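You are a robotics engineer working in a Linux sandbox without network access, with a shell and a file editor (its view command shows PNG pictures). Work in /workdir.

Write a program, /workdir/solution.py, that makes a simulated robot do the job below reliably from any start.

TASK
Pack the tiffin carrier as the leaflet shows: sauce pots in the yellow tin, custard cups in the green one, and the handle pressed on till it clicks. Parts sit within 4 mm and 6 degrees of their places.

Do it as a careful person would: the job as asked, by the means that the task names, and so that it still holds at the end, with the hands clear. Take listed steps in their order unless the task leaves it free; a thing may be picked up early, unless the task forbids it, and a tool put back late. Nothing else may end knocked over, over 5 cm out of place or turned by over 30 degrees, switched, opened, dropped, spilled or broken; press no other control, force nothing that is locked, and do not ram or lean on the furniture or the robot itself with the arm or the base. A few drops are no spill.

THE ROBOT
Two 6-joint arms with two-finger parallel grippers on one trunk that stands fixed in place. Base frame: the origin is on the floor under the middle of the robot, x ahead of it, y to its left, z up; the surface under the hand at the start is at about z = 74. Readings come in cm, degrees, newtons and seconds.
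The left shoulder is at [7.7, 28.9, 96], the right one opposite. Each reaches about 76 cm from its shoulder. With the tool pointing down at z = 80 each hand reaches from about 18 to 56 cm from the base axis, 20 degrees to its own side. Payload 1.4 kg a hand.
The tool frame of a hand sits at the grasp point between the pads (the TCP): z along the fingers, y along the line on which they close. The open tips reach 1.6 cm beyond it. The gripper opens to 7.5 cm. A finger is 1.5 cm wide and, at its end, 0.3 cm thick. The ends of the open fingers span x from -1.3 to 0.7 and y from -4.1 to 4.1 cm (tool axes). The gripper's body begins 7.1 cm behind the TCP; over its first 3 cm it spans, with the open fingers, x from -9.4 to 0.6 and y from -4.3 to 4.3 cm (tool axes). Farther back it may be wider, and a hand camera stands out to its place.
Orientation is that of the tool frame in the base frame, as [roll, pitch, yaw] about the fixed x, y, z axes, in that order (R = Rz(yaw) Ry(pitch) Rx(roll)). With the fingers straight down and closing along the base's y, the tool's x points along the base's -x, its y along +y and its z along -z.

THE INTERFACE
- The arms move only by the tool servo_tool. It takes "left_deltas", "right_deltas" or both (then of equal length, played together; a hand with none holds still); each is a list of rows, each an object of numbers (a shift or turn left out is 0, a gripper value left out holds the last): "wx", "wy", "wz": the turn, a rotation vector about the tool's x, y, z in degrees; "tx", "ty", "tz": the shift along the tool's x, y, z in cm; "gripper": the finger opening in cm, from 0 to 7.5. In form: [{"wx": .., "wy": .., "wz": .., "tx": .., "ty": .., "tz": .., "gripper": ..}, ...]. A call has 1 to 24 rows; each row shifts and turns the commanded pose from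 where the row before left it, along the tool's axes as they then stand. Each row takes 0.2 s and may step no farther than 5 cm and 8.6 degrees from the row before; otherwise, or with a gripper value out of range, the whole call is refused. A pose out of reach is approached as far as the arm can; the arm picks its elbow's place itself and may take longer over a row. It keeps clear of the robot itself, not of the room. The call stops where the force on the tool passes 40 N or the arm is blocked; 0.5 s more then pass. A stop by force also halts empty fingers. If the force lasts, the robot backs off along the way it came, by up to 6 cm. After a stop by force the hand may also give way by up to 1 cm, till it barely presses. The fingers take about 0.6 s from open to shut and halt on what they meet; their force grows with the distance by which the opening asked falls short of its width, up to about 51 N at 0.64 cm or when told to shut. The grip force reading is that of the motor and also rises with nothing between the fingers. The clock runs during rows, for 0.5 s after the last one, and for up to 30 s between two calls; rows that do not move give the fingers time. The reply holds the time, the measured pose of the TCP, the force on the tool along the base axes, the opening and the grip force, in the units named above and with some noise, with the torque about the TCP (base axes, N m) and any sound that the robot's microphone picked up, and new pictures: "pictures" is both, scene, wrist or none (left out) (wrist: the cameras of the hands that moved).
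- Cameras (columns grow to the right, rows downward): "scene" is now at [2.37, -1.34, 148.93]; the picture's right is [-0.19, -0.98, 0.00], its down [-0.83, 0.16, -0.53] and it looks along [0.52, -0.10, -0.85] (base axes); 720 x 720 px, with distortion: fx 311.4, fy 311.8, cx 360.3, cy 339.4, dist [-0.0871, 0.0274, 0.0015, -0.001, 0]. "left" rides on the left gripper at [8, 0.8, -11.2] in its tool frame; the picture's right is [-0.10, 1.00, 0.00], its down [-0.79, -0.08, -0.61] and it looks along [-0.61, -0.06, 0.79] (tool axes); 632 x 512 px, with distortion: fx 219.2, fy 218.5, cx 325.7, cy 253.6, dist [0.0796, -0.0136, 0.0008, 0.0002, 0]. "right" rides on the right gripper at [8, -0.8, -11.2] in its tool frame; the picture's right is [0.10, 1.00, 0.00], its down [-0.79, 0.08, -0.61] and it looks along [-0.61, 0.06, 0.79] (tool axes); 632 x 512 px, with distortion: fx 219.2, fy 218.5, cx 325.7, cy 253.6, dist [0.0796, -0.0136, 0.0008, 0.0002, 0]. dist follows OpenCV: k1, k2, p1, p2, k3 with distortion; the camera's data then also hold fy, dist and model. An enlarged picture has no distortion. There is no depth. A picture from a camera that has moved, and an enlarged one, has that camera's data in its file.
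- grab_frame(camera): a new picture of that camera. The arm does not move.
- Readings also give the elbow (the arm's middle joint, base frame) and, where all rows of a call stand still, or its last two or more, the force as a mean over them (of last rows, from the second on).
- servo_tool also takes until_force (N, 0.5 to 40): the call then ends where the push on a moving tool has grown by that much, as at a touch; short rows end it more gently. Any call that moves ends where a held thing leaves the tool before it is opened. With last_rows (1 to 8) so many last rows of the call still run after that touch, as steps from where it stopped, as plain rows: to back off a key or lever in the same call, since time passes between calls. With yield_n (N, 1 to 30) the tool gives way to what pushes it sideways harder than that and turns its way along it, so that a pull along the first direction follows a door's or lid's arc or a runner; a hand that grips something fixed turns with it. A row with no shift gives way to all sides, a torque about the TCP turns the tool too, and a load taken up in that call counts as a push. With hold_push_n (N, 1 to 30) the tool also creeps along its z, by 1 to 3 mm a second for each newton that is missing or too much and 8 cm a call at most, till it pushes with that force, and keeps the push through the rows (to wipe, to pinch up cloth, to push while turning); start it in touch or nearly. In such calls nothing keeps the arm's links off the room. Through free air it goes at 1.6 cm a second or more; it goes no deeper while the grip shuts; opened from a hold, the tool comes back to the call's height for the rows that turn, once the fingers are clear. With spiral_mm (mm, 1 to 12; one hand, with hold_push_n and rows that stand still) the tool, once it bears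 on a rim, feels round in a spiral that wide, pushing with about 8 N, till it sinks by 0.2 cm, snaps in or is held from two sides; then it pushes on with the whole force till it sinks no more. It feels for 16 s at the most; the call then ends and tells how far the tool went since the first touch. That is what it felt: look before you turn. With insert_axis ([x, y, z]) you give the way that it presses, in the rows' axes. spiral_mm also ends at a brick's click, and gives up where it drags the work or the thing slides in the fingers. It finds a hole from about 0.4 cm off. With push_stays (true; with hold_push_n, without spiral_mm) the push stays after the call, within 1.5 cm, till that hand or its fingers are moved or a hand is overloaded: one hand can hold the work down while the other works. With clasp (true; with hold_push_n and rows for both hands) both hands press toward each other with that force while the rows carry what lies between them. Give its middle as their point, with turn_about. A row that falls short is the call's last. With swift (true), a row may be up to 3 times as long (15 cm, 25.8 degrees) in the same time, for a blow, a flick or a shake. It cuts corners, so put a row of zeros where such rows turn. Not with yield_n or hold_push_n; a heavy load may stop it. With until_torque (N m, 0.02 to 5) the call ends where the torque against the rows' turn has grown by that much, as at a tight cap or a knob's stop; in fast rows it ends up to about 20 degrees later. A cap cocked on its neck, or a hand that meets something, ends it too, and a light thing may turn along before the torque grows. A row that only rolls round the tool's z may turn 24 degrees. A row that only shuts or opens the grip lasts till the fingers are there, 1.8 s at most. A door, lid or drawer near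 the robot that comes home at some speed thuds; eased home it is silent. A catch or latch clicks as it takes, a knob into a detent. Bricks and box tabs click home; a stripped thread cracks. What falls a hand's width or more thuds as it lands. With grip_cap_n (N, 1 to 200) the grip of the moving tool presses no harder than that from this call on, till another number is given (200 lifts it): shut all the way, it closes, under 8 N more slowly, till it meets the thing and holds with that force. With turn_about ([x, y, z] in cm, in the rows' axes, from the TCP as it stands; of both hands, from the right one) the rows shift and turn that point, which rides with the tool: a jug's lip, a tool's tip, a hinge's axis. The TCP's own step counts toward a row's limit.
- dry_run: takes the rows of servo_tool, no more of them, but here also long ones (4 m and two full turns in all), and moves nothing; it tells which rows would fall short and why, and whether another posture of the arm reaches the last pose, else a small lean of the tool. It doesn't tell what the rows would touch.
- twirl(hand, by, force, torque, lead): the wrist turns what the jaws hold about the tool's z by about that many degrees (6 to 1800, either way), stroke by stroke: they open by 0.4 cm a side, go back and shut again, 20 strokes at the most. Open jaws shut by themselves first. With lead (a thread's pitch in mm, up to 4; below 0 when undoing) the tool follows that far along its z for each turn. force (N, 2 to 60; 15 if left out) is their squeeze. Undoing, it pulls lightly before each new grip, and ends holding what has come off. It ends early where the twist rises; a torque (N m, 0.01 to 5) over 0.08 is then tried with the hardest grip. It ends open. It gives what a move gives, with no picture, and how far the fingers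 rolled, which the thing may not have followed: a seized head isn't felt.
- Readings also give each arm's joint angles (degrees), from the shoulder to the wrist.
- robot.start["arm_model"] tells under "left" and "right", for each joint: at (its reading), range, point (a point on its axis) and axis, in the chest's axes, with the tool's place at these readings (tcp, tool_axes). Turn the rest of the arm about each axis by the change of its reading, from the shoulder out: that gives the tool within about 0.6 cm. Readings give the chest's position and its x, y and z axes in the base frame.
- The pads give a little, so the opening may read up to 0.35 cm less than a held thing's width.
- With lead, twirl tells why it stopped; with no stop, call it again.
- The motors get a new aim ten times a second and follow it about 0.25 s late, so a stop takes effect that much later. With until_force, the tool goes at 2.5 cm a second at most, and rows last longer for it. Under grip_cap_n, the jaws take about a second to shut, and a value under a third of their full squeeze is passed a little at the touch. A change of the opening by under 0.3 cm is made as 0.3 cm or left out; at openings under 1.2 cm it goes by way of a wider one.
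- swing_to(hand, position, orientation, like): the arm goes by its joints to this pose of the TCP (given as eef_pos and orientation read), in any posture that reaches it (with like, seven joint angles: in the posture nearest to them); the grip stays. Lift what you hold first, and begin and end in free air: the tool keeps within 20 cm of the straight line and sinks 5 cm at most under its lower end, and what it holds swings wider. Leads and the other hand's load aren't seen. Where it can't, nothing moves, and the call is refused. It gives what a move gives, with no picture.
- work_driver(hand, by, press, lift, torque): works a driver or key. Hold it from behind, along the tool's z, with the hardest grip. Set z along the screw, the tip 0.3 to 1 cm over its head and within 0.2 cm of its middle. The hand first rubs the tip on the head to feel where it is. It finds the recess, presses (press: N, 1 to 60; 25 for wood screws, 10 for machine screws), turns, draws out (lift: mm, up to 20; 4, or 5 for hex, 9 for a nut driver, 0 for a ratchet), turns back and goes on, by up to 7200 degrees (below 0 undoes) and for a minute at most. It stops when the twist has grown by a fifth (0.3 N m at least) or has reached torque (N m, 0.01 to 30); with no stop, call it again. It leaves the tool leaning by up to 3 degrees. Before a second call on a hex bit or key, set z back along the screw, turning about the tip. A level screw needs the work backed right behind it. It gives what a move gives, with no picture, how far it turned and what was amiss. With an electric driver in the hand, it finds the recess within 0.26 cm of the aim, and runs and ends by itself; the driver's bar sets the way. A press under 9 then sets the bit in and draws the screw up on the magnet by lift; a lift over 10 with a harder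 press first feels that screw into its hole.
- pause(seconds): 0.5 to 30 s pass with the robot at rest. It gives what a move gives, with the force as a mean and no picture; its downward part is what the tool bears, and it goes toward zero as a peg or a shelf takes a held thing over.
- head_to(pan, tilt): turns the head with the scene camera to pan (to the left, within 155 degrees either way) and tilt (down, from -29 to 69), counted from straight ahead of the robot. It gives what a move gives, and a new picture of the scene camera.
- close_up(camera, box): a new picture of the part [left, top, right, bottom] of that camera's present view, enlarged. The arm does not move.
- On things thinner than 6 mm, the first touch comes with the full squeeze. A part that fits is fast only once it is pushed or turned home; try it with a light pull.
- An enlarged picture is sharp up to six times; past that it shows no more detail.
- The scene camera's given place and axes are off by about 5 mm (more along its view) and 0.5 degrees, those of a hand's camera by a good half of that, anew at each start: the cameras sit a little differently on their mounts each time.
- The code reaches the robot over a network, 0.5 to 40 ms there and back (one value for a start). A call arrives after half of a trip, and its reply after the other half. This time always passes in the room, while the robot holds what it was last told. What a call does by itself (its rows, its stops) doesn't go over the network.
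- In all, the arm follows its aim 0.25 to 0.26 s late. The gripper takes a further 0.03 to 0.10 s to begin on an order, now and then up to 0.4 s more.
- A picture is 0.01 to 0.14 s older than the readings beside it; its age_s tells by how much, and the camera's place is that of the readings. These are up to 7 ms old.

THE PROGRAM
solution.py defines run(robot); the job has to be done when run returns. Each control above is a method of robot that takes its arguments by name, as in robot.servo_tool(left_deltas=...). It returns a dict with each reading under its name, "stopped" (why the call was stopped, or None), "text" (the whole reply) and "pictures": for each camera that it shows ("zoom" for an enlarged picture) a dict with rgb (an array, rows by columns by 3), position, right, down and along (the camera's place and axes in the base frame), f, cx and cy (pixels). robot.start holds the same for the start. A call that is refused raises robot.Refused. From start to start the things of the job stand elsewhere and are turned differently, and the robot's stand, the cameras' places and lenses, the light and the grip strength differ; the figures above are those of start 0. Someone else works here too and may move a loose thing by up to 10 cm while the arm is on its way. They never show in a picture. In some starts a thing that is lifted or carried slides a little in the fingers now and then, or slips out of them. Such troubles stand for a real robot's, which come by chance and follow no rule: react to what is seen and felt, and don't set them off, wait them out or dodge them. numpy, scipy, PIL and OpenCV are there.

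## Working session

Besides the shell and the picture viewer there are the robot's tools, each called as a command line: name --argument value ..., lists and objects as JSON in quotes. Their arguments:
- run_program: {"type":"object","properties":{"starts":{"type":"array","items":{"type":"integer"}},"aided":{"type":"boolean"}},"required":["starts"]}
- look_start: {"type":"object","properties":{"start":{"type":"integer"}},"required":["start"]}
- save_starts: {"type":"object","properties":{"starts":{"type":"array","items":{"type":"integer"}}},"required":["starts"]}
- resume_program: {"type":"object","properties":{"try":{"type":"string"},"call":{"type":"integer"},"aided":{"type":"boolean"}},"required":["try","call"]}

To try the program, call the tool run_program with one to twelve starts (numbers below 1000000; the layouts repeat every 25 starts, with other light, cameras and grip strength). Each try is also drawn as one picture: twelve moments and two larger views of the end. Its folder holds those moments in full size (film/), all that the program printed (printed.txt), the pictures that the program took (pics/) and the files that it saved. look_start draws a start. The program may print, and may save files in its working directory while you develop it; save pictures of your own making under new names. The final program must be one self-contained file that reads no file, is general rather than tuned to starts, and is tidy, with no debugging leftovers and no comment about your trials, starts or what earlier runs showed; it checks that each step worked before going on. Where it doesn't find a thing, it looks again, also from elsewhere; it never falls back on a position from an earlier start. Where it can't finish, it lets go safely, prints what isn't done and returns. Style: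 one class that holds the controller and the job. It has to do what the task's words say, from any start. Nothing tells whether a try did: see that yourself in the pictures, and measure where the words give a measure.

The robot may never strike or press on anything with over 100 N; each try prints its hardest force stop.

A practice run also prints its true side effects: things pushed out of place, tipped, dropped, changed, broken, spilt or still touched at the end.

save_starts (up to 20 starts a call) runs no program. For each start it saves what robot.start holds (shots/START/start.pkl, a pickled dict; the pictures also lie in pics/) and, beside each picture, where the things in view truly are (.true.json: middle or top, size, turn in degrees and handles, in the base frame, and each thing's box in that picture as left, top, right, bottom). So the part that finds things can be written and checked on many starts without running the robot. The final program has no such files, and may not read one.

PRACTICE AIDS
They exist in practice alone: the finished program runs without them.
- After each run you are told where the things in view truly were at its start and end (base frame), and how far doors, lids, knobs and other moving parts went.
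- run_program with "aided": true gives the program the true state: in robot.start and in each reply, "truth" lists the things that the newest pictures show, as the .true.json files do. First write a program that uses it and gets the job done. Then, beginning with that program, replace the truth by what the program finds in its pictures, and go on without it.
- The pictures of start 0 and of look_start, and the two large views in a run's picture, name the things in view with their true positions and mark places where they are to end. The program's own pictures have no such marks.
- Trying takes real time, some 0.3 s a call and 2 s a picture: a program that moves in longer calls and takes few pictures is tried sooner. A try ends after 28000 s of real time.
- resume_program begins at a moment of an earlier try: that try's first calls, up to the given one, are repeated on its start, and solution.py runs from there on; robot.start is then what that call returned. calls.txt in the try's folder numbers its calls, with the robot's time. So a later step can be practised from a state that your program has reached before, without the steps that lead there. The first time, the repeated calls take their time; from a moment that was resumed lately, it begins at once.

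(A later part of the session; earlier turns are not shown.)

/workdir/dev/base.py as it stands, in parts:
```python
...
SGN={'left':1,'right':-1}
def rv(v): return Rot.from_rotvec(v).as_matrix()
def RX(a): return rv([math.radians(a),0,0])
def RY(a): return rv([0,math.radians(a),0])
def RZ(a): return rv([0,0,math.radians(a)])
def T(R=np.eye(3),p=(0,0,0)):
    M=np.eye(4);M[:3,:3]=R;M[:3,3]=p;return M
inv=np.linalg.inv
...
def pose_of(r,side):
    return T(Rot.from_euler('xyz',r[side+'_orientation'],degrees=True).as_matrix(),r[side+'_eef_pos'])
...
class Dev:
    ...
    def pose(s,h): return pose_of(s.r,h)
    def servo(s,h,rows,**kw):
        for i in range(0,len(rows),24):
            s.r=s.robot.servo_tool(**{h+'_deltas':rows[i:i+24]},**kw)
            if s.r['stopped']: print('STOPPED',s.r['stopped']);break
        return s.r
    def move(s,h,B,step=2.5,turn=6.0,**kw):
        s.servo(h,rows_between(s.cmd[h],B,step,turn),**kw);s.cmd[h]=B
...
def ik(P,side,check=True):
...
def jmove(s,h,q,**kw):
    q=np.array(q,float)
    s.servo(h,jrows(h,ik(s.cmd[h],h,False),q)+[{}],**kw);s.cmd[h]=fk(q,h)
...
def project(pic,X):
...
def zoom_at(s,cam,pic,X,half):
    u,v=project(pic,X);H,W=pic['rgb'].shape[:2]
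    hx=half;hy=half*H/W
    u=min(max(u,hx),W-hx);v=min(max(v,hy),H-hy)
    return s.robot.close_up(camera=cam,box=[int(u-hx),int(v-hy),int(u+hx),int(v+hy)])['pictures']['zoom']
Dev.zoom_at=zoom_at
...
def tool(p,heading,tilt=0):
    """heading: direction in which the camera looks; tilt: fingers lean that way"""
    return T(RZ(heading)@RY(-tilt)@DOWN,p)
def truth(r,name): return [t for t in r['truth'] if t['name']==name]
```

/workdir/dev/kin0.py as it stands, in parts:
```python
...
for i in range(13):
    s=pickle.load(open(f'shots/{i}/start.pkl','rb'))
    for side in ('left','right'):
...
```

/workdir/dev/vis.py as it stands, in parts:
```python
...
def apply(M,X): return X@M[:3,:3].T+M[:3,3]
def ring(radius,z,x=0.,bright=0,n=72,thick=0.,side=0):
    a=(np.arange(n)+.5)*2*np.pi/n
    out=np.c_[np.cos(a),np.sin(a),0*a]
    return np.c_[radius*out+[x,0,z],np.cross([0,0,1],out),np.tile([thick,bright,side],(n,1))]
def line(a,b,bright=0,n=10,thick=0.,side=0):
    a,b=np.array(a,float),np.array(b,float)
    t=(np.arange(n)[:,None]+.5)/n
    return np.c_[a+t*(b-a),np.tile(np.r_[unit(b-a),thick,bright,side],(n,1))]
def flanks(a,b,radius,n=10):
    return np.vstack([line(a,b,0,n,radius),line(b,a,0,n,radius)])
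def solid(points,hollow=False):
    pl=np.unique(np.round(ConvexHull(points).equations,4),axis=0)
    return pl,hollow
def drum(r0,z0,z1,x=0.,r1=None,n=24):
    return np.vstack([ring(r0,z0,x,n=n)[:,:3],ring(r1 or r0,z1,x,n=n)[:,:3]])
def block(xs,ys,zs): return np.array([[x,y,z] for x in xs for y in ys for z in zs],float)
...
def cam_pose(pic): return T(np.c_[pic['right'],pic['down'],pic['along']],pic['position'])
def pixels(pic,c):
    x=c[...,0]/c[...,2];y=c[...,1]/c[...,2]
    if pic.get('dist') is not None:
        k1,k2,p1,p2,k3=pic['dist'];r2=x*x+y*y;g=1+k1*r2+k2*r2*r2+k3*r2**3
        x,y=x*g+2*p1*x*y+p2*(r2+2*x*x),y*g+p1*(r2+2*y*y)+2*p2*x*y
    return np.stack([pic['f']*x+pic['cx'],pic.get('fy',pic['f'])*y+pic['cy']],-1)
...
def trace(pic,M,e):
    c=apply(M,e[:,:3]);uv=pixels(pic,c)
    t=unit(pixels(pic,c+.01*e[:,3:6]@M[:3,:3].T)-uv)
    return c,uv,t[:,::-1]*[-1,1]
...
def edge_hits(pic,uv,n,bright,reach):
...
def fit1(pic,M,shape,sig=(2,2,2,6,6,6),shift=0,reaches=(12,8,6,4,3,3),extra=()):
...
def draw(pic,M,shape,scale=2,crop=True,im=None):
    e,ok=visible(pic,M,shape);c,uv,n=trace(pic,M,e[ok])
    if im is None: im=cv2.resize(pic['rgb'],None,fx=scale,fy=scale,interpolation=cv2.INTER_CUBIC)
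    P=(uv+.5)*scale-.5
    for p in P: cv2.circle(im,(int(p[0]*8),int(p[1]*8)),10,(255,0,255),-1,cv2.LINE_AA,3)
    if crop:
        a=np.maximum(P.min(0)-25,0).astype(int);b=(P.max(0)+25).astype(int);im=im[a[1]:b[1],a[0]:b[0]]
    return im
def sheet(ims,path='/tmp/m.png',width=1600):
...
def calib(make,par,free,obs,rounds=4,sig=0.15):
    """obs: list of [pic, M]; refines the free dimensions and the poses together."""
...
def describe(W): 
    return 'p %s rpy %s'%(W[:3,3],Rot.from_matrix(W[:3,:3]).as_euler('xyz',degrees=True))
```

run_program --starts '[2]' --aided true

```text
start 2: the program ran to its end; ended at 8 s after 10 calls; force stops 0; side effects: none; picture: runs/009_start2/film.png
truly, at the start (base frame, cm): carrier frame middle [50.9, -11.9, 82.8], turned -46.0 degrees; blue tin middle [32.2, 11.8, 76.5], turned -122.0 degrees; yellow tin middle [52.2, 5.8, 76.5], turned 4.0 degrees; green tin middle [28.2, -28.2, 76.5], turned 94.0 degrees; sauce pot middle [61.0, 24.3, 75.4], turned 120.0 degrees; sauce pot middle [39.9, 32.1, 75.4], turned 17.0 degrees; custard cup middle [41.6, -27.4, 75.3], turned -70.0 degrees; custard cup middle [27.0, -49.9, 75.3], turned 171.0 degrees; cream lid middle [54.7, -31.3, 75.6], turned -168.0 degrees; carrier handle middle [54.3, -49.5, 75.2], turned 159.0 degrees; peg board middle [45.7, -45.0, 75.1], turned -69.0 degrees; copper cooler middle [32.0, 80.6, 79.1], turned -90.0 degrees
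truly, at the end (base frame, cm): carrier frame middle [50.9, -11.9, 82.8], turned -46.0 degrees; blue tin middle [32.2, 11.8, 76.5], turned -122.0 degrees; yellow tin middle [52.2, 5.8, 76.5], turned 4.0 degrees; green tin middle [28.2, -28.2, 76.5], turned 94.0 degrees; sauce pot middle [61.0, 24.3, 75.4], turned 120.0 degrees; sauce pot middle [39.9, 32.1, 75.4], turned 17.0 degrees; custard cup middle [41.6, -27.4, 75.3], turned -70.0 degrees; custard cup middle [27.0, -49.9, 75.3], turned 171.0 degrees; cream lid middle [54.7, -31.3, 75.6], turned -168.0 degrees; carrier handle middle [54.3, -49.5, 75.2], turned 159.0 degrees; peg board middle [45.7, -45.0, 75.1], turned -69.0 degrees
```

```bash
cd /workdir; cat > dev/v3.py <<'EOF'
import sys; sys.path.insert(0,'/workdir/dev')
from vis import *
log=pickle.load(open('runs/009_start2/log.pkl','rb'))
ims=[]
for h,g,r,z in log:
    im=(255*(z['rgb']/255.)**0.6).astype(np.uint8).copy();P=pose_of(r,h);print(h,r[h+'_opening'],z['f'],z['cx'],z['cy'],describe(inv(P)@cam_pose(z)))
    for s in (-1,1):
        for x,zz in ((0,0),(0,1.6),(.6,1.6),(-1.4,0),(-3.5,-2),(.6,-2),(.6,-4)):
            u,v=project(z,apply(P,np.array([x,s*r[h+'_opening']/2,zz])));cv2.circle(im,(int(u),int(v)),2,(255,0,0),-1)
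    ims.append(im)
sheet(ims,width=1300)
EOF
python3 dev/v3.py
```

```text
left 7.49 584.6 317.7 208.3 p [  8.06   0.86 -11.19] rpy [-37.74  -0.04  95.6 ]
right 7.49 584.6 317.7 208.3 p [  7.98  -0.75 -11.17] rpy [-37.72  -0.04  84.49]
left 3.02 584.6 317.7 208.3 p [  8.06   0.88 -11.17] rpy [-37.72   0.03  95.63]
right 3.04 584.6 317.7 208.3 p [  8.01  -0.76 -11.17] rpy [-37.81  -0.05  84.48]
```

View /tmp/m.png

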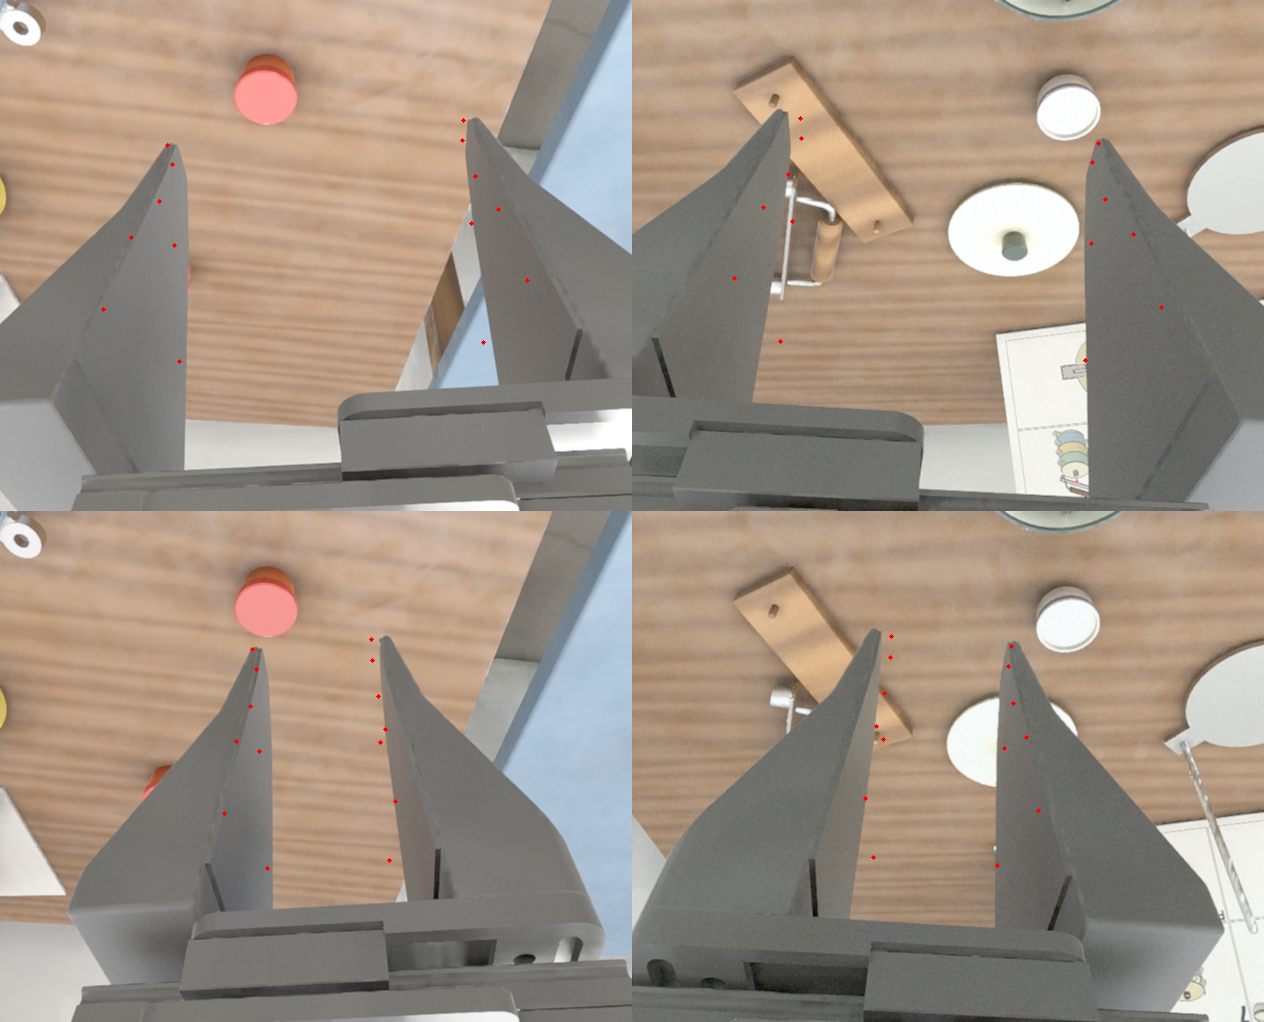

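```bash
cd /workdir; cat > dev/c3.py <<'EOF'
import sys; sys.path.insert(0,'/workdir/dev')
from vis import *
from scipy.optimize import least_squares
V0=np.array([[-5,0.2,-2.7],[-1.3,0,0.4],[-.4,0,1.6],[.4,0,1.6],[.4,.3,1.6],[.55,.6,-.4],[.6,2.0,-3.6]])
NS=[14,7,4,3,10,14]
def fingers(V,g):
    e=[]
    for s in (1,-1):
        P=((V+[0,g/2,0])*[1,s,1])
        for a,b,n in zip(P,P[1:],NS): e.append(line(a,b,1,n) if s>0 else line(b,a,1,n))
    return dict(edges=np.vstack(e),solids=[])
obs=[];keys={}
for h,g,r,z in pickle.load(open('runs/009_start2/log.pkl','rb')):
    obs.append((z,inv(cam_pose(z))@pose_of(r,h),r[h+'_opening'],keys.setdefault((2,h),len(keys))))
for i in range(13):
    s=pickle.load(open(f'shots/{i}/start.pkl','rb'))
    for h in SGN:
        z=s['pictures'][h];obs.append((z,inv(cam_pose(z))@pose_of(s,h),7.5,keys.setdefault((i,h),len(keys))))
Y=np.zeros((len(keys),6))
D=lambda y:T(rv(y[3:]),y[:3])
for pic,M,g,k in obs:
    if not Y[k].any():
        M2,q=fit1(pic,M,fingers(V0,g),sig=(.3,.3,.3,.2,.2,.2),shift=int(pic['f']/20),reaches=(6,4,4,3,3));Y[k,:3]=(M2@inv(M))[:3,3]+(M2@inv(M))[:3,:3]@M[:3,3]-M[:3,3]
V=V0.copy()
for rd in range(7):
    hits=[]
    for pic,M,g,k in obs:
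        e=fingers(V,g)['edges'];c,uv,n=trace(pic,D(Y[k])@M,e);off,w=edge_hits(pic,uv,n,e[:,7],(8 if rd<3 else 4) if pic['f']>300 else 3);hits.append((uv+off[:,None]*n,n,np.sqrt(w)))
    def res(x):
        V=x[:21].reshape(7,3);Y=x[21:].reshape(-1,6);S={g:fingers(V,g)['edges'][:,:3] for g in {o[2] for o in obs}}
        sg=np.full((7,3),.15);sg[1:4,1]=.01;sg[2:5,2]=.01
        out=[((V-V0)/sg).ravel(),(Y/[.3,.3,.3,.004,.004,.004]).ravel(),Y.mean(0)*[100,100,100,5000,5000,5000]]
        for (pic,M,g,k),(hh,n,w) in zip(obs,hits): out.append(w*((pixels(pic,apply(D(Y[k])@M,S[g]))-hh)*n).sum(1))
        return np.concatenate(out)
    r=least_squares(res,np.r_[V.ravel(),Y.ravel()],loss='soft_l1',f_scale=.5,x_scale='jac',max_nfev=6);V=r.x[:21].reshape(7,3);Y=r.x[21:].reshape(-1,6)
print(V.round(2).tolist());print(Y[:,:3].std(0),np.degrees(Y[:,3:].std(0)));print(Y[:,:3].T)
sheet([draw(pic,D(Y[k])@M,fingers(V,g),1.3 if pic['f']>300 else 3) for pic,M,g,k in obs[:10]])
EOF
python3 dev/c3.py
```

```text
[[-4.99, 0.13, -2.71], [-1.34, -0.0, 0.63], [-0.26, 0.0, 1.6], [0.39, -0.0, 1.6], [0.39, 0.64, 1.6], [0.51, 0.35, -0.3], [0.63, 2.06, -3.57]]
[0.52 0.3  0.41] [0.03 0.07 0.05]
[[-0.31 -0.18 -0.67  0.74 -0.39 -0.55  0.07  0.66 -0.51  0.47 -0.54 -0.45  0.55 -0.62  0.48  0.64 -0.68  0.33 -0.44 -0.7   0.38  0.53  0.63  0.44  0.38  0.66]
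 [ 0.04  0.28  0.17 -0.04 -0.27 -0.09  0.24 -0.05  0.77 -0.1  -0.06 -0.14  0.42 -0.05 -0.14  0.45 -0.22 -0.18  0.07 -0.35  0.35 -0.66  0.16  0.01 -0.03 -0.58]
 [ 0.26  0.16  0.03  0.2   0.26 -0.06  0.83 -0.02 -0.01 -0.35 -0.48 -0.89 -0.23  0.51 -0.69 -0.27 -0.49  0.89  0.11  0.04  0.12 -0.21  0.02 -0.42  0.39  0.32]]
```

View /tmp/m.png

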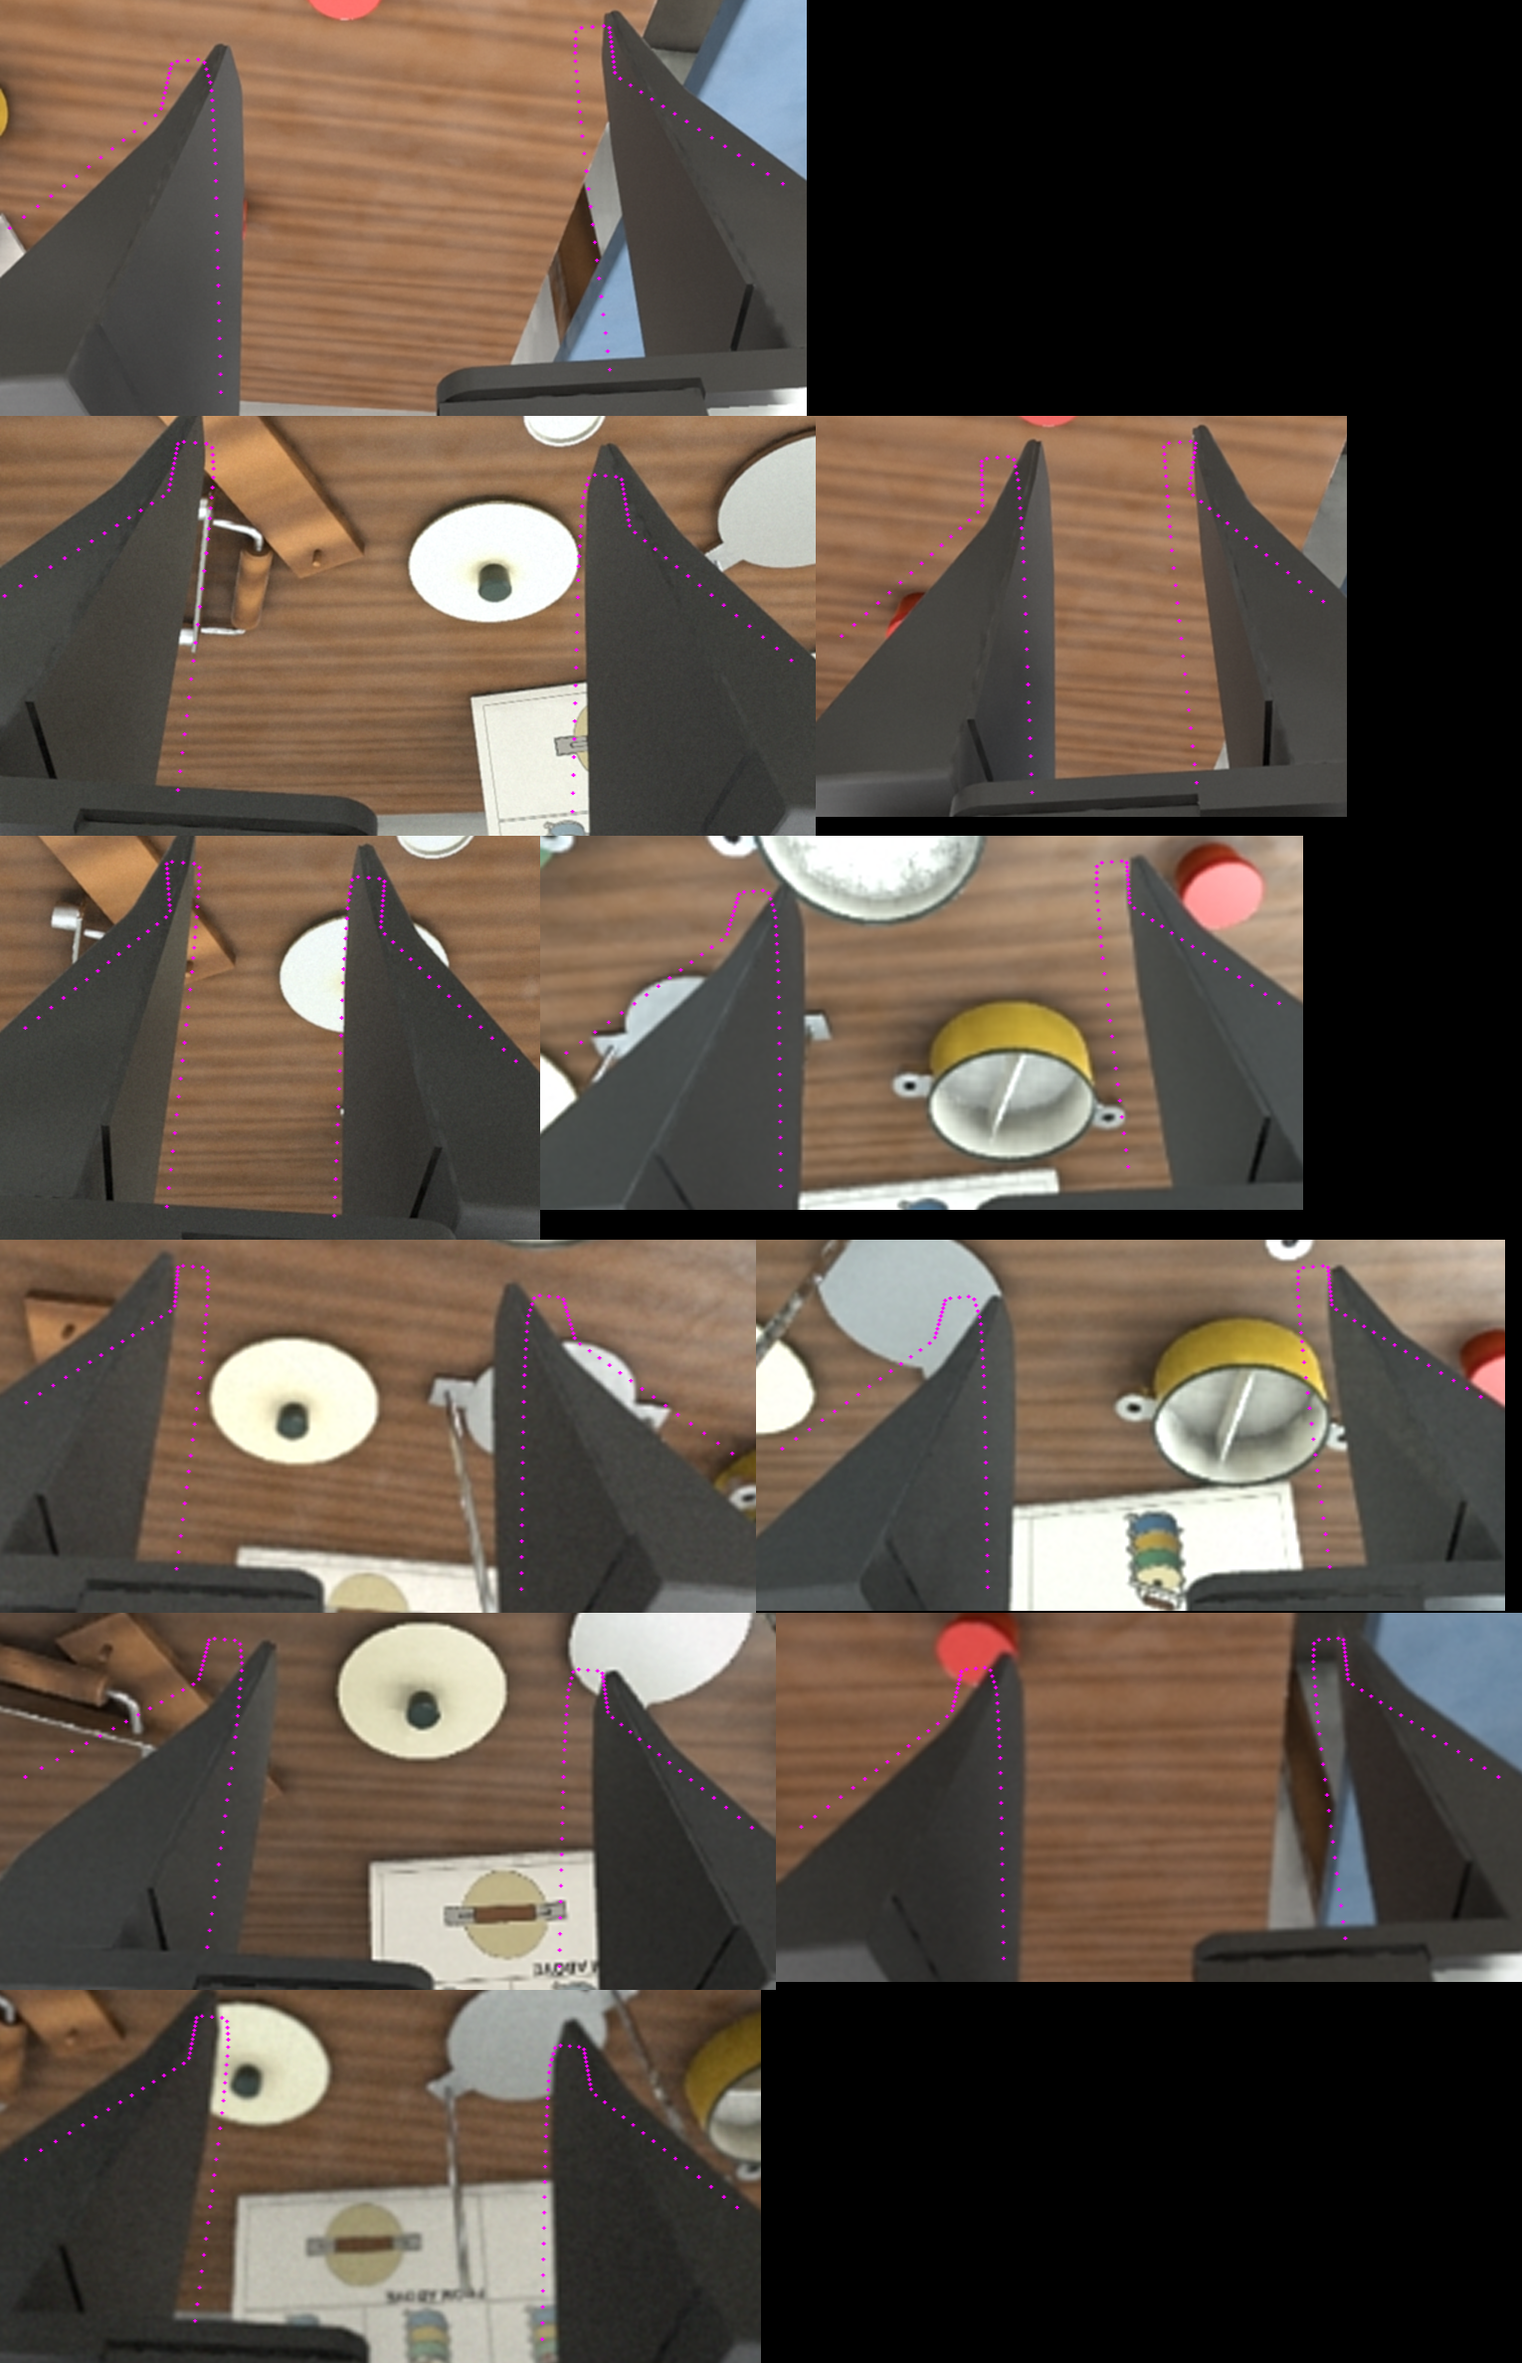

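```bash
cd /workdir; sed -i 's/line(a,b,1,n) if s>0 else line(b,a,1,n)/line(a,b,0,n) if s>0 else line(b,a,0,n)/; s/1.3 if pic\[.f.\]>300 else 3) for pic,M,g,k in obs\[:10\]\])/0.9 if pic["f"]>300 else 2) for pic,M,g,k in obs[1:7]],width=1700)/' dev/c3.py; python3 dev/c3.py
```

```text
[[-4.47, 0.19, -2.86], [-1.63, -0.0, 0.29], [-0.44, 0.01, 1.6], [0.53, 0.03, 1.6], [0.6, 0.27, 1.6], [0.62, 0.74, -1.15], [0.62, 1.79, -3.63]]
[0.18 0.2  0.32] [0.06 0.08 0.16]
[[ 0.27 -0.14  0.02  0.01  0.32  0.17  0.12 -0.03  0.01  0.19  0.31 -0.25  0.12 -0.11 -0.22 -0.12  0.02 -0.17  0.04  0.03 -0.35 -0.25 -0.01 -0.13 -0.32  0.06]
 [-0.13 -0.13  0.22 -0.17 -0.14  0.09  0.13 -0.19 -0.47  0.15 -0.34  0.28  0.15  0.16  0.11  0.08 -0.16 -0.05  0.11 -0.15 -0.11  0.11  0.11  0.06  0.48 -0.11]
 [ 0.38 -0.47 -0.12  0.2   0.37  0.23 -0.28 -0.04 -0.36  0.66 -0.14  0.08  0.36 -0.27  0.1  -0.05 -0.67  0.07 -0.8   0.07 -0.33 -0.01  0.05 -0.11  0.17 -0.06]]
```

View /tmp/m.png

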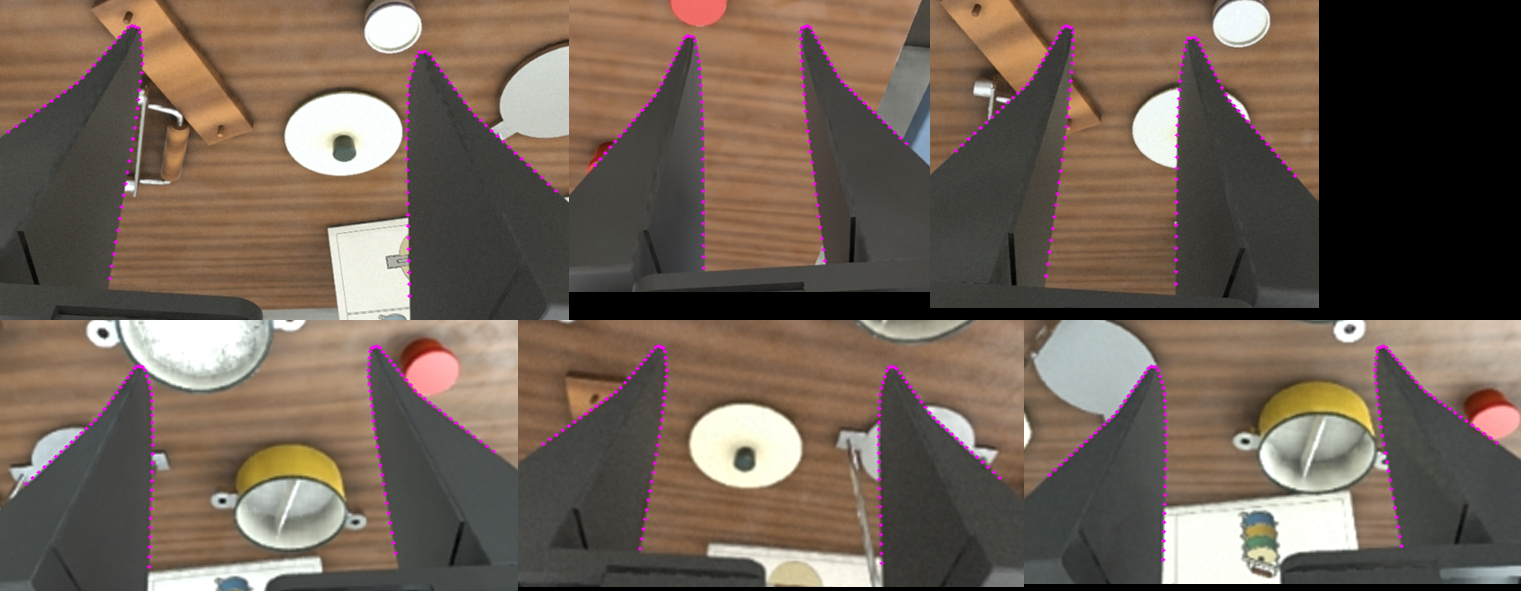

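```bash
cd /workdir
cat > solution.py <<'EOF'
import sys, os
sys.path.insert(0,'/workdir/dev')
from base import *
def run(robot):
    d=Dev(robot);log=[]
    def shot(h,t,half):
        pic=robot.start['pictures'][h]
        d.servo(h,[{}]*2)
        C=d.pose(h)@inv(pose_of(robot.start,h))
        p=dict(pic,position=C[:3,:3]@pic['position']+C[:3,3],**{k:C[:3,:3]@pic[k] for k in('right','down','along')})
        log.append((t,h,d.r,d.zoom_at(h,p,t['centre'],half)))
    d.jmove('right',[-35,0,95,80,90,0]); d.jmove('left',[-20,-10,100,80,90,0])
    r=robot.grab_frame(camera='scene');sc=r['pictures']['scene']
    for t in r['truth']:
        if t['name'] in('carrier frame','carrier handle','cream lid','sauce pot','custard cup'): log.append((t,'scene',r,d.zoom_at('scene',sc,t['centre'],58)))
    for h,name,half,views in (('left','sauce pot',60,((0,0,84,3),(40,30,83,3))),('right','custard cup',60,((0,0,84,3),(-40,30,84,3))),('right','carrier handle',130,((0,10,85,4),(-80,10,85,4),(80,10,85,4),(0,35,84,4))),('right','cream lid',110,((0,15,85,4),(-30,38,84,5))),('right','carrier frame',130,((0,0,98,6),(-60,15,98,6),(0,35,97,8)))):
        t=min(truth(r,name),key=lambda t:t['centre'][0]);c=np.array(t['centre'])
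        az=math.degrees(math.atan2(c[1]-30*SGN[h],c[0]-6))
        for hd,tl,z,back in views:
            P=tool([c[0],c[1],z],az+hd,tl);P[:3,3]-=RZ(az+hd)@[back,0,0];q=ik(P,h)
            if q is None: print('no',name,hd,tl);continue
            if z>95: d.move(h,T(p=[0,0,max(0,97-d.cmd[h][2,3])])@d.cmd[h])
            d.jmove(h,q);shot(h,t,half)
    pickle.dump(log,open('log.pkl','wb'))
EOF
```

```text
(no output)
```

run_program --starts '[5]' --aided true

```text
start 5: the program ran to its end; ended at 56 s after 52 calls; force stops 0; side effects: none; picture: runs/010_start5/film.png
truly, at the start (base frame, cm): carrier frame middle [37.6, -11.2, 82.8], turned 82.0 degrees; blue tin middle [38.6, 17.0, 76.5], turned -101.0 degrees; yellow tin middle [56.0, 5.1, 76.5], turned 118.0 degrees; green tin middle [36.8, -31.0, 76.5], turned -126.0 degrees; sauce pot middle [31.6, 34.0, 75.4], turned 178.0 degrees; sauce pot middle [50.3, 21.4, 75.4], turned -131.0 degrees; custard cup middle [54.9, -13.0, 75.3], turned -73.0 degrees; custard cup middle [31.5, -51.2, 75.3], turned -122.0 degrees; cream lid middle [54.9, -25.4, 75.6], turned 80.0 degrees; carrier handle middle [53.3, -48.8, 74.9], turned 177.0 degrees; peg board middle [57.0, -36.0, 75.1], turned -90.0 degrees
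truly, at the end (base frame, cm): carrier frame middle [37.9, -11.3, 82.9], turned 84.0 degrees; blue tin middle [38.6, 17.0, 76.5], turned -101.0 degrees; yellow tin middle [56.0, 5.1, 76.5], turned 118.0 degrees; green tin middle [36.8, -31.0, 76.5], turned -126.0 degrees; sauce pot middle [31.6, 34.0, 75.4], turned 178.0 degrees; sauce pot middle [50.3, 21.4, 75.4], turned -131.0 degrees; custard cup middle [54.9, -13.0, 75.3], turned -73.0 degrees; custard cup middle [31.5, -51.2, 75.3], turned -122.0 degrees; cream lid middle [54.9, -25.4, 75.6], turned 80.0 degrees; carrier handle middle [53.3, -48.8, 74.9], turned 177.0 degrees; peg board middle [57.0, -36.0, 75.1], turned -90.0 degrees
```

```bash
cd /workdir; cat > dev/c4.py <<'EOF'
import sys; sys.path.insert(0,'/workdir/dev')
from vis import *
log=pickle.load(open('runs/010_start5/log.pkl','rb'))
def pot(p):
    return dict(edges=np.vstack([ring(p['rt'],2.9,n=40,side=1),ring(p['rf'],2.85,n=40,side=-1),ring(p['rb'],0.05,n=40,side=1),ring(2.1,p['zl'],n=30,side=1),flanks([0,0,2.2],[0,0,2.75],2.1,4),flanks([0,0,.2],[0,0,2],p['rm'],6)]),solids=[solid(drum(2.05,2.2,2.8))])
def cup(p):
    return dict(edges=np.vstack([ring(p['rt'],2.7,n=50),ring(p['rb'],p['zb'],n=30,side=1),ring(p['r1'],p['z1'],n=36,side=1,bright=-1),ring(p['r1'],p['z0'],n=36,side=1,bright=1),flanks([0,0,1.2],[0,0,2.6],p['rm'],6)]),solids=[solid(drum(1.9,1,2.65))])
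def lid(p):
    return dict(edges=np.vstack([ring(p['r'],p['z'],n=90,bright=-1),ring(p['rk'],p['zk'],n=24,side=-1,bright=1),ring(p['rs'],p['zs'],n=24,side=1,bright=1),flanks([0,0,1.5],[0,0,2.9],p['rw'],6)]),solids=[solid(drum(.9,1,3.1))])
def handle(p):
    z0,z1,w,l=p['z0'],p['z1'],1.0,7.7
    e=[line([-l,y,z],[l,y,z],0,30) for y in(-w,w) for z in(z0,z1)]+[flanks([-p['gl'],0,p['gz']],[p['gl'],0,p['gz']],p['gr'],14)]
    so=[solid(block((-l,l),(-w,w),(z0,z1))),solid(drum(p['gr']-.03,-p['gl'],p['gl'])@RY(90).T+[0,0,p['gz']])]
    for s in(-1,1):
        g=ring(p['gr'],s*p['gl'],n=16);g[:,:3]=g[:,:3]@RY(90).T+[0,0,p['gz']];g[:,3:6]=g[:,3:6]@RY(90).T
        e+=[ring(p['sr'],0,s*p['sx'],n=16),flanks([s*p['sx'],0,.1],[s*p['sx'],0,z0-.1],p['sr'],5),flanks([s*p['x0'],0,z1+.2],[s*p['x1'],0,4],p['wr'],8),g,line([s*l,-w,z0],[s*l,w,z0],0,4),line([s*l,-w,z1],[s*l,w,z1],0,4)]
        so+=[solid(drum(p['sr']-.02,0,z0,s*6.7))]
    return dict(edges=np.vstack(e),solids=so)
def frame(p):
    e=[ring(5.4,p['h'],n=80,bright=-1)];so=[solid(drum(5.38,0,p['h']))]
    for s in (-1,1):
        w,h=p['w'],p['ht']
        c=[[s*5.6,-w*s,h],[s*p['l'],-w*s,h],[s*p['l'],w*s,h],[s*5.6,w*s,h]]
        e+=[line(a,b,-1,6) for a,b in zip(c,c[1:])]+[flanks([s*p['x'],0,1],[s*p['x'],0,17.2],p['rr'],30),ring(.2,p['top'],s*p['x'],n=8,side=-1)]
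        so+=[solid(drum(.27,0,17.4,s*6.7,n=8)),solid(block((s*5,s*7.9),(-w,w),(0,h)))]
    return dict(edges=np.vstack(e),solids=so)
J={'sauce pot':(pot,dict(rt=2.05,rf=2.08,rb=1.85,zl=2.15,rm=1.95),1.45),'custard cup':(cup,dict(rt=2.1,rb=1.6,zb=.1,r1=2.08,z1=2.4,z0=2.05,rm=2.05),1.35),'cream lid':(lid,dict(r=5.5,z=.9,rk=.95,zk=3.1,rs=.9,zs=1.2,rw=1.),1.6),
 'carrier handle':(handle,dict(z0=1.4,z1=1.7,gl=3.6,gz=4.8,gr=1.,sr=.8,sx=6.7,x0=5.4,x1=5.2,wr=.25),2.9),'carrier frame':(frame,dict(h=.5,w=1.1,ht=.5,l=7.9,x=6.7,rr=.3,top=17.6),8.85)}
def truepose(t,zc):
    return T(RZ(t['yaw'])@RX(t['tilt']*t.get('sgn',1)),t['centre'])@T(p=[0,0,-zc])
if __name__=='__main__':
  ims=[]
  for name in sys.argv[1:]:
    make,par,zc=J[name];obs=[]
    for t,h,r,pic in log:
        if t['name']!=name: continue
        best=None
        for sg in ((1,-1) if 'handle' in name else (1,)):
            M,q=fit1(pic,inv(cam_pose(pic))@truepose(dict(t,sgn=sg),zc),make(par),shift=120 if h!='scene' else 40,sig=(1,1,1,2,2,2),reaches=(20,14,12,8,6,4,3,3))
            if best is None or q>best[1]: best=M,q,sg
        obs.append([pic,best[0]]);print(h,'%.2f'%best[1],best[2],describe(cam_pose(pic)@best[0]))
    par=calib(make,par,list(par),obs,6,0.1)
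    for pic,M in obs:
        M,q=fit1(pic,M,make(par),reaches=(4,3,3));print('   %.2f'%q,describe(cam_pose(pic)@M))
        s=abs(M[2,3])/pic['f']*(45 if 'pot' in name or 'cup' in name else 30)
        ims.append(draw(pic,M,make(par),s))
  sheet(ims,width=1700)
EOF
python3 dev/c4.py 'sauce pot' 'custard cup' 'cream lid' 'carrier handle'
```

```text
scene 0.84 1 p [32.44 35.23 74.66] rpy [  0.33  -0.06 178.  ]
scene 0.85 1 p [51.13 22.49 75.04] rpy [   1.34    2.56 -130.97]
left 0.61 1 p [31.72 34.55 73.79] rpy [  0.76   1.8  178.01]
left 0.57 1 p [31.78 34.11 74.36] rpy [  0.39   2.28 178.01]
{'rt': 1.996, 'rf': 2.097, 'rb': 1.814, 'zl': 2.104, 'rm': 1.869}
   0.92 p [32.32 35.08 74.92] rpy [ -0.1    0.34 177.99]
   0.85 p [51.01 22.44 75.19] rpy [   1.54    3.29 -130.96]
   0.92 p [31.69 34.6  73.81] rpy [ -0.77   2.15 177.48]
   0.91 p [31.79 34.11 74.33] rpy [  0.25   2.67 177.89]
scene 0.80 1 p [ 55.67 -12.16  74.85] rpy [  1.23  -0.02 -73.  ]
scene 0.86 1 p [ 32.07 -50.47  74.28] rpy [   0.78    0.28 -122.  ]
right 0.77 1 p [ 31.74 -52.82  74.41] rpy [   2.27   -0.33 -122.01]
right 0.75 1 p [ 32.01 -52.48  74.72] rpy [   3.49    0.73 -121.98]
{'rt': 2.111, 'rb': 1.774, 'zb': 0.396, 'r1': 2.073, 'z1': 2.424, 'z0': 2.031, 'rm': 2.048}
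   0.82 p [ 55.74 -12.17  74.73] rpy [  1.01   0.21 -73.01]
   0.88 p [ 32.06 -50.46  74.27] rpy [   0.48    0.58 -121.97]
   0.78 p [ 31.77 -52.85  74.33] rpy [   2.31   -0.43 -122.07]
   0.83 p [ 32.02 -52.53  74.67] rpy [   3.46    0.85 -121.97]
scene 0.83 1 p [ 54.91 -24.27  75.75] rpy [-0.46 -0.47 80.  ]
right 0.90 1 p [ 55.61 -25.53  74.69] rpy [-1.88 -2.05 80.03]
right 0.86 1 p [ 55.46 -25.13  74.99] rpy [-2.54 -3.36 80.07]
{'r': 5.5, 'z': 0.871, 'rk': 1.066, 'zk': 2.967, 'rs': 1.074, 'zs': 1.36, 'rw': 1.034}
   0.91 p [ 54.9  -24.26  75.79] rpy [-0.48 -0.49 80.  ]
   0.95 p [ 55.61 -25.53  74.71] rpy [-1.95 -2.1  80.03]
   0.91 p [ 55.46 -25.13  75.02] rpy [-2.56 -3.37 80.08]
scene 0.62 1 p [ 54.24 -51.32  74.7 ] rpy [ 87.44   2.95 178.73]
right 0.65 1 p [ 53.66 -52.65  75.43] rpy [ 90.16   4.97 175.06]
right 0.37 1 p [ 53.21 -52.05  75.81] rpy [ 87.56   1.24 175.01]
right 0.61 1 p [ 53.65 -52.02  74.37] rpy [ 85.59   0.95 174.68]
right 0.65 1 p [ 53.87 -52.57  75.92] rpy [ 91.34   3.95 175.48]
{'z0': 1.413, 'z1': 1.695, 'gl': 3.593, 'gz': 4.787, 'gr': 1.039, 'sr': 0.841, 'sx': 6.808, 'x0': 5.665, 'x1': 5.371, 'wr': 0.2}
   0.68 p [ 55.09 -52.15  73.58] rpy [ 89.61   2.35 178.32]
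   0.76 p [ 53.75 -52.67  75.45] rpy [ 91.22   2.79 174.5 ]
   0.61 p [ 53.13 -52.35  75.33] rpy [ 89.26   4.06 175.56]
   0.62 p [ 53.89 -51.9   74.12] rpy [ 83.5   -1.85 176.19]
   0.78 p [ 54.01 -52.62  75.85] rpy [ 91.16   3.28 175.13]
```

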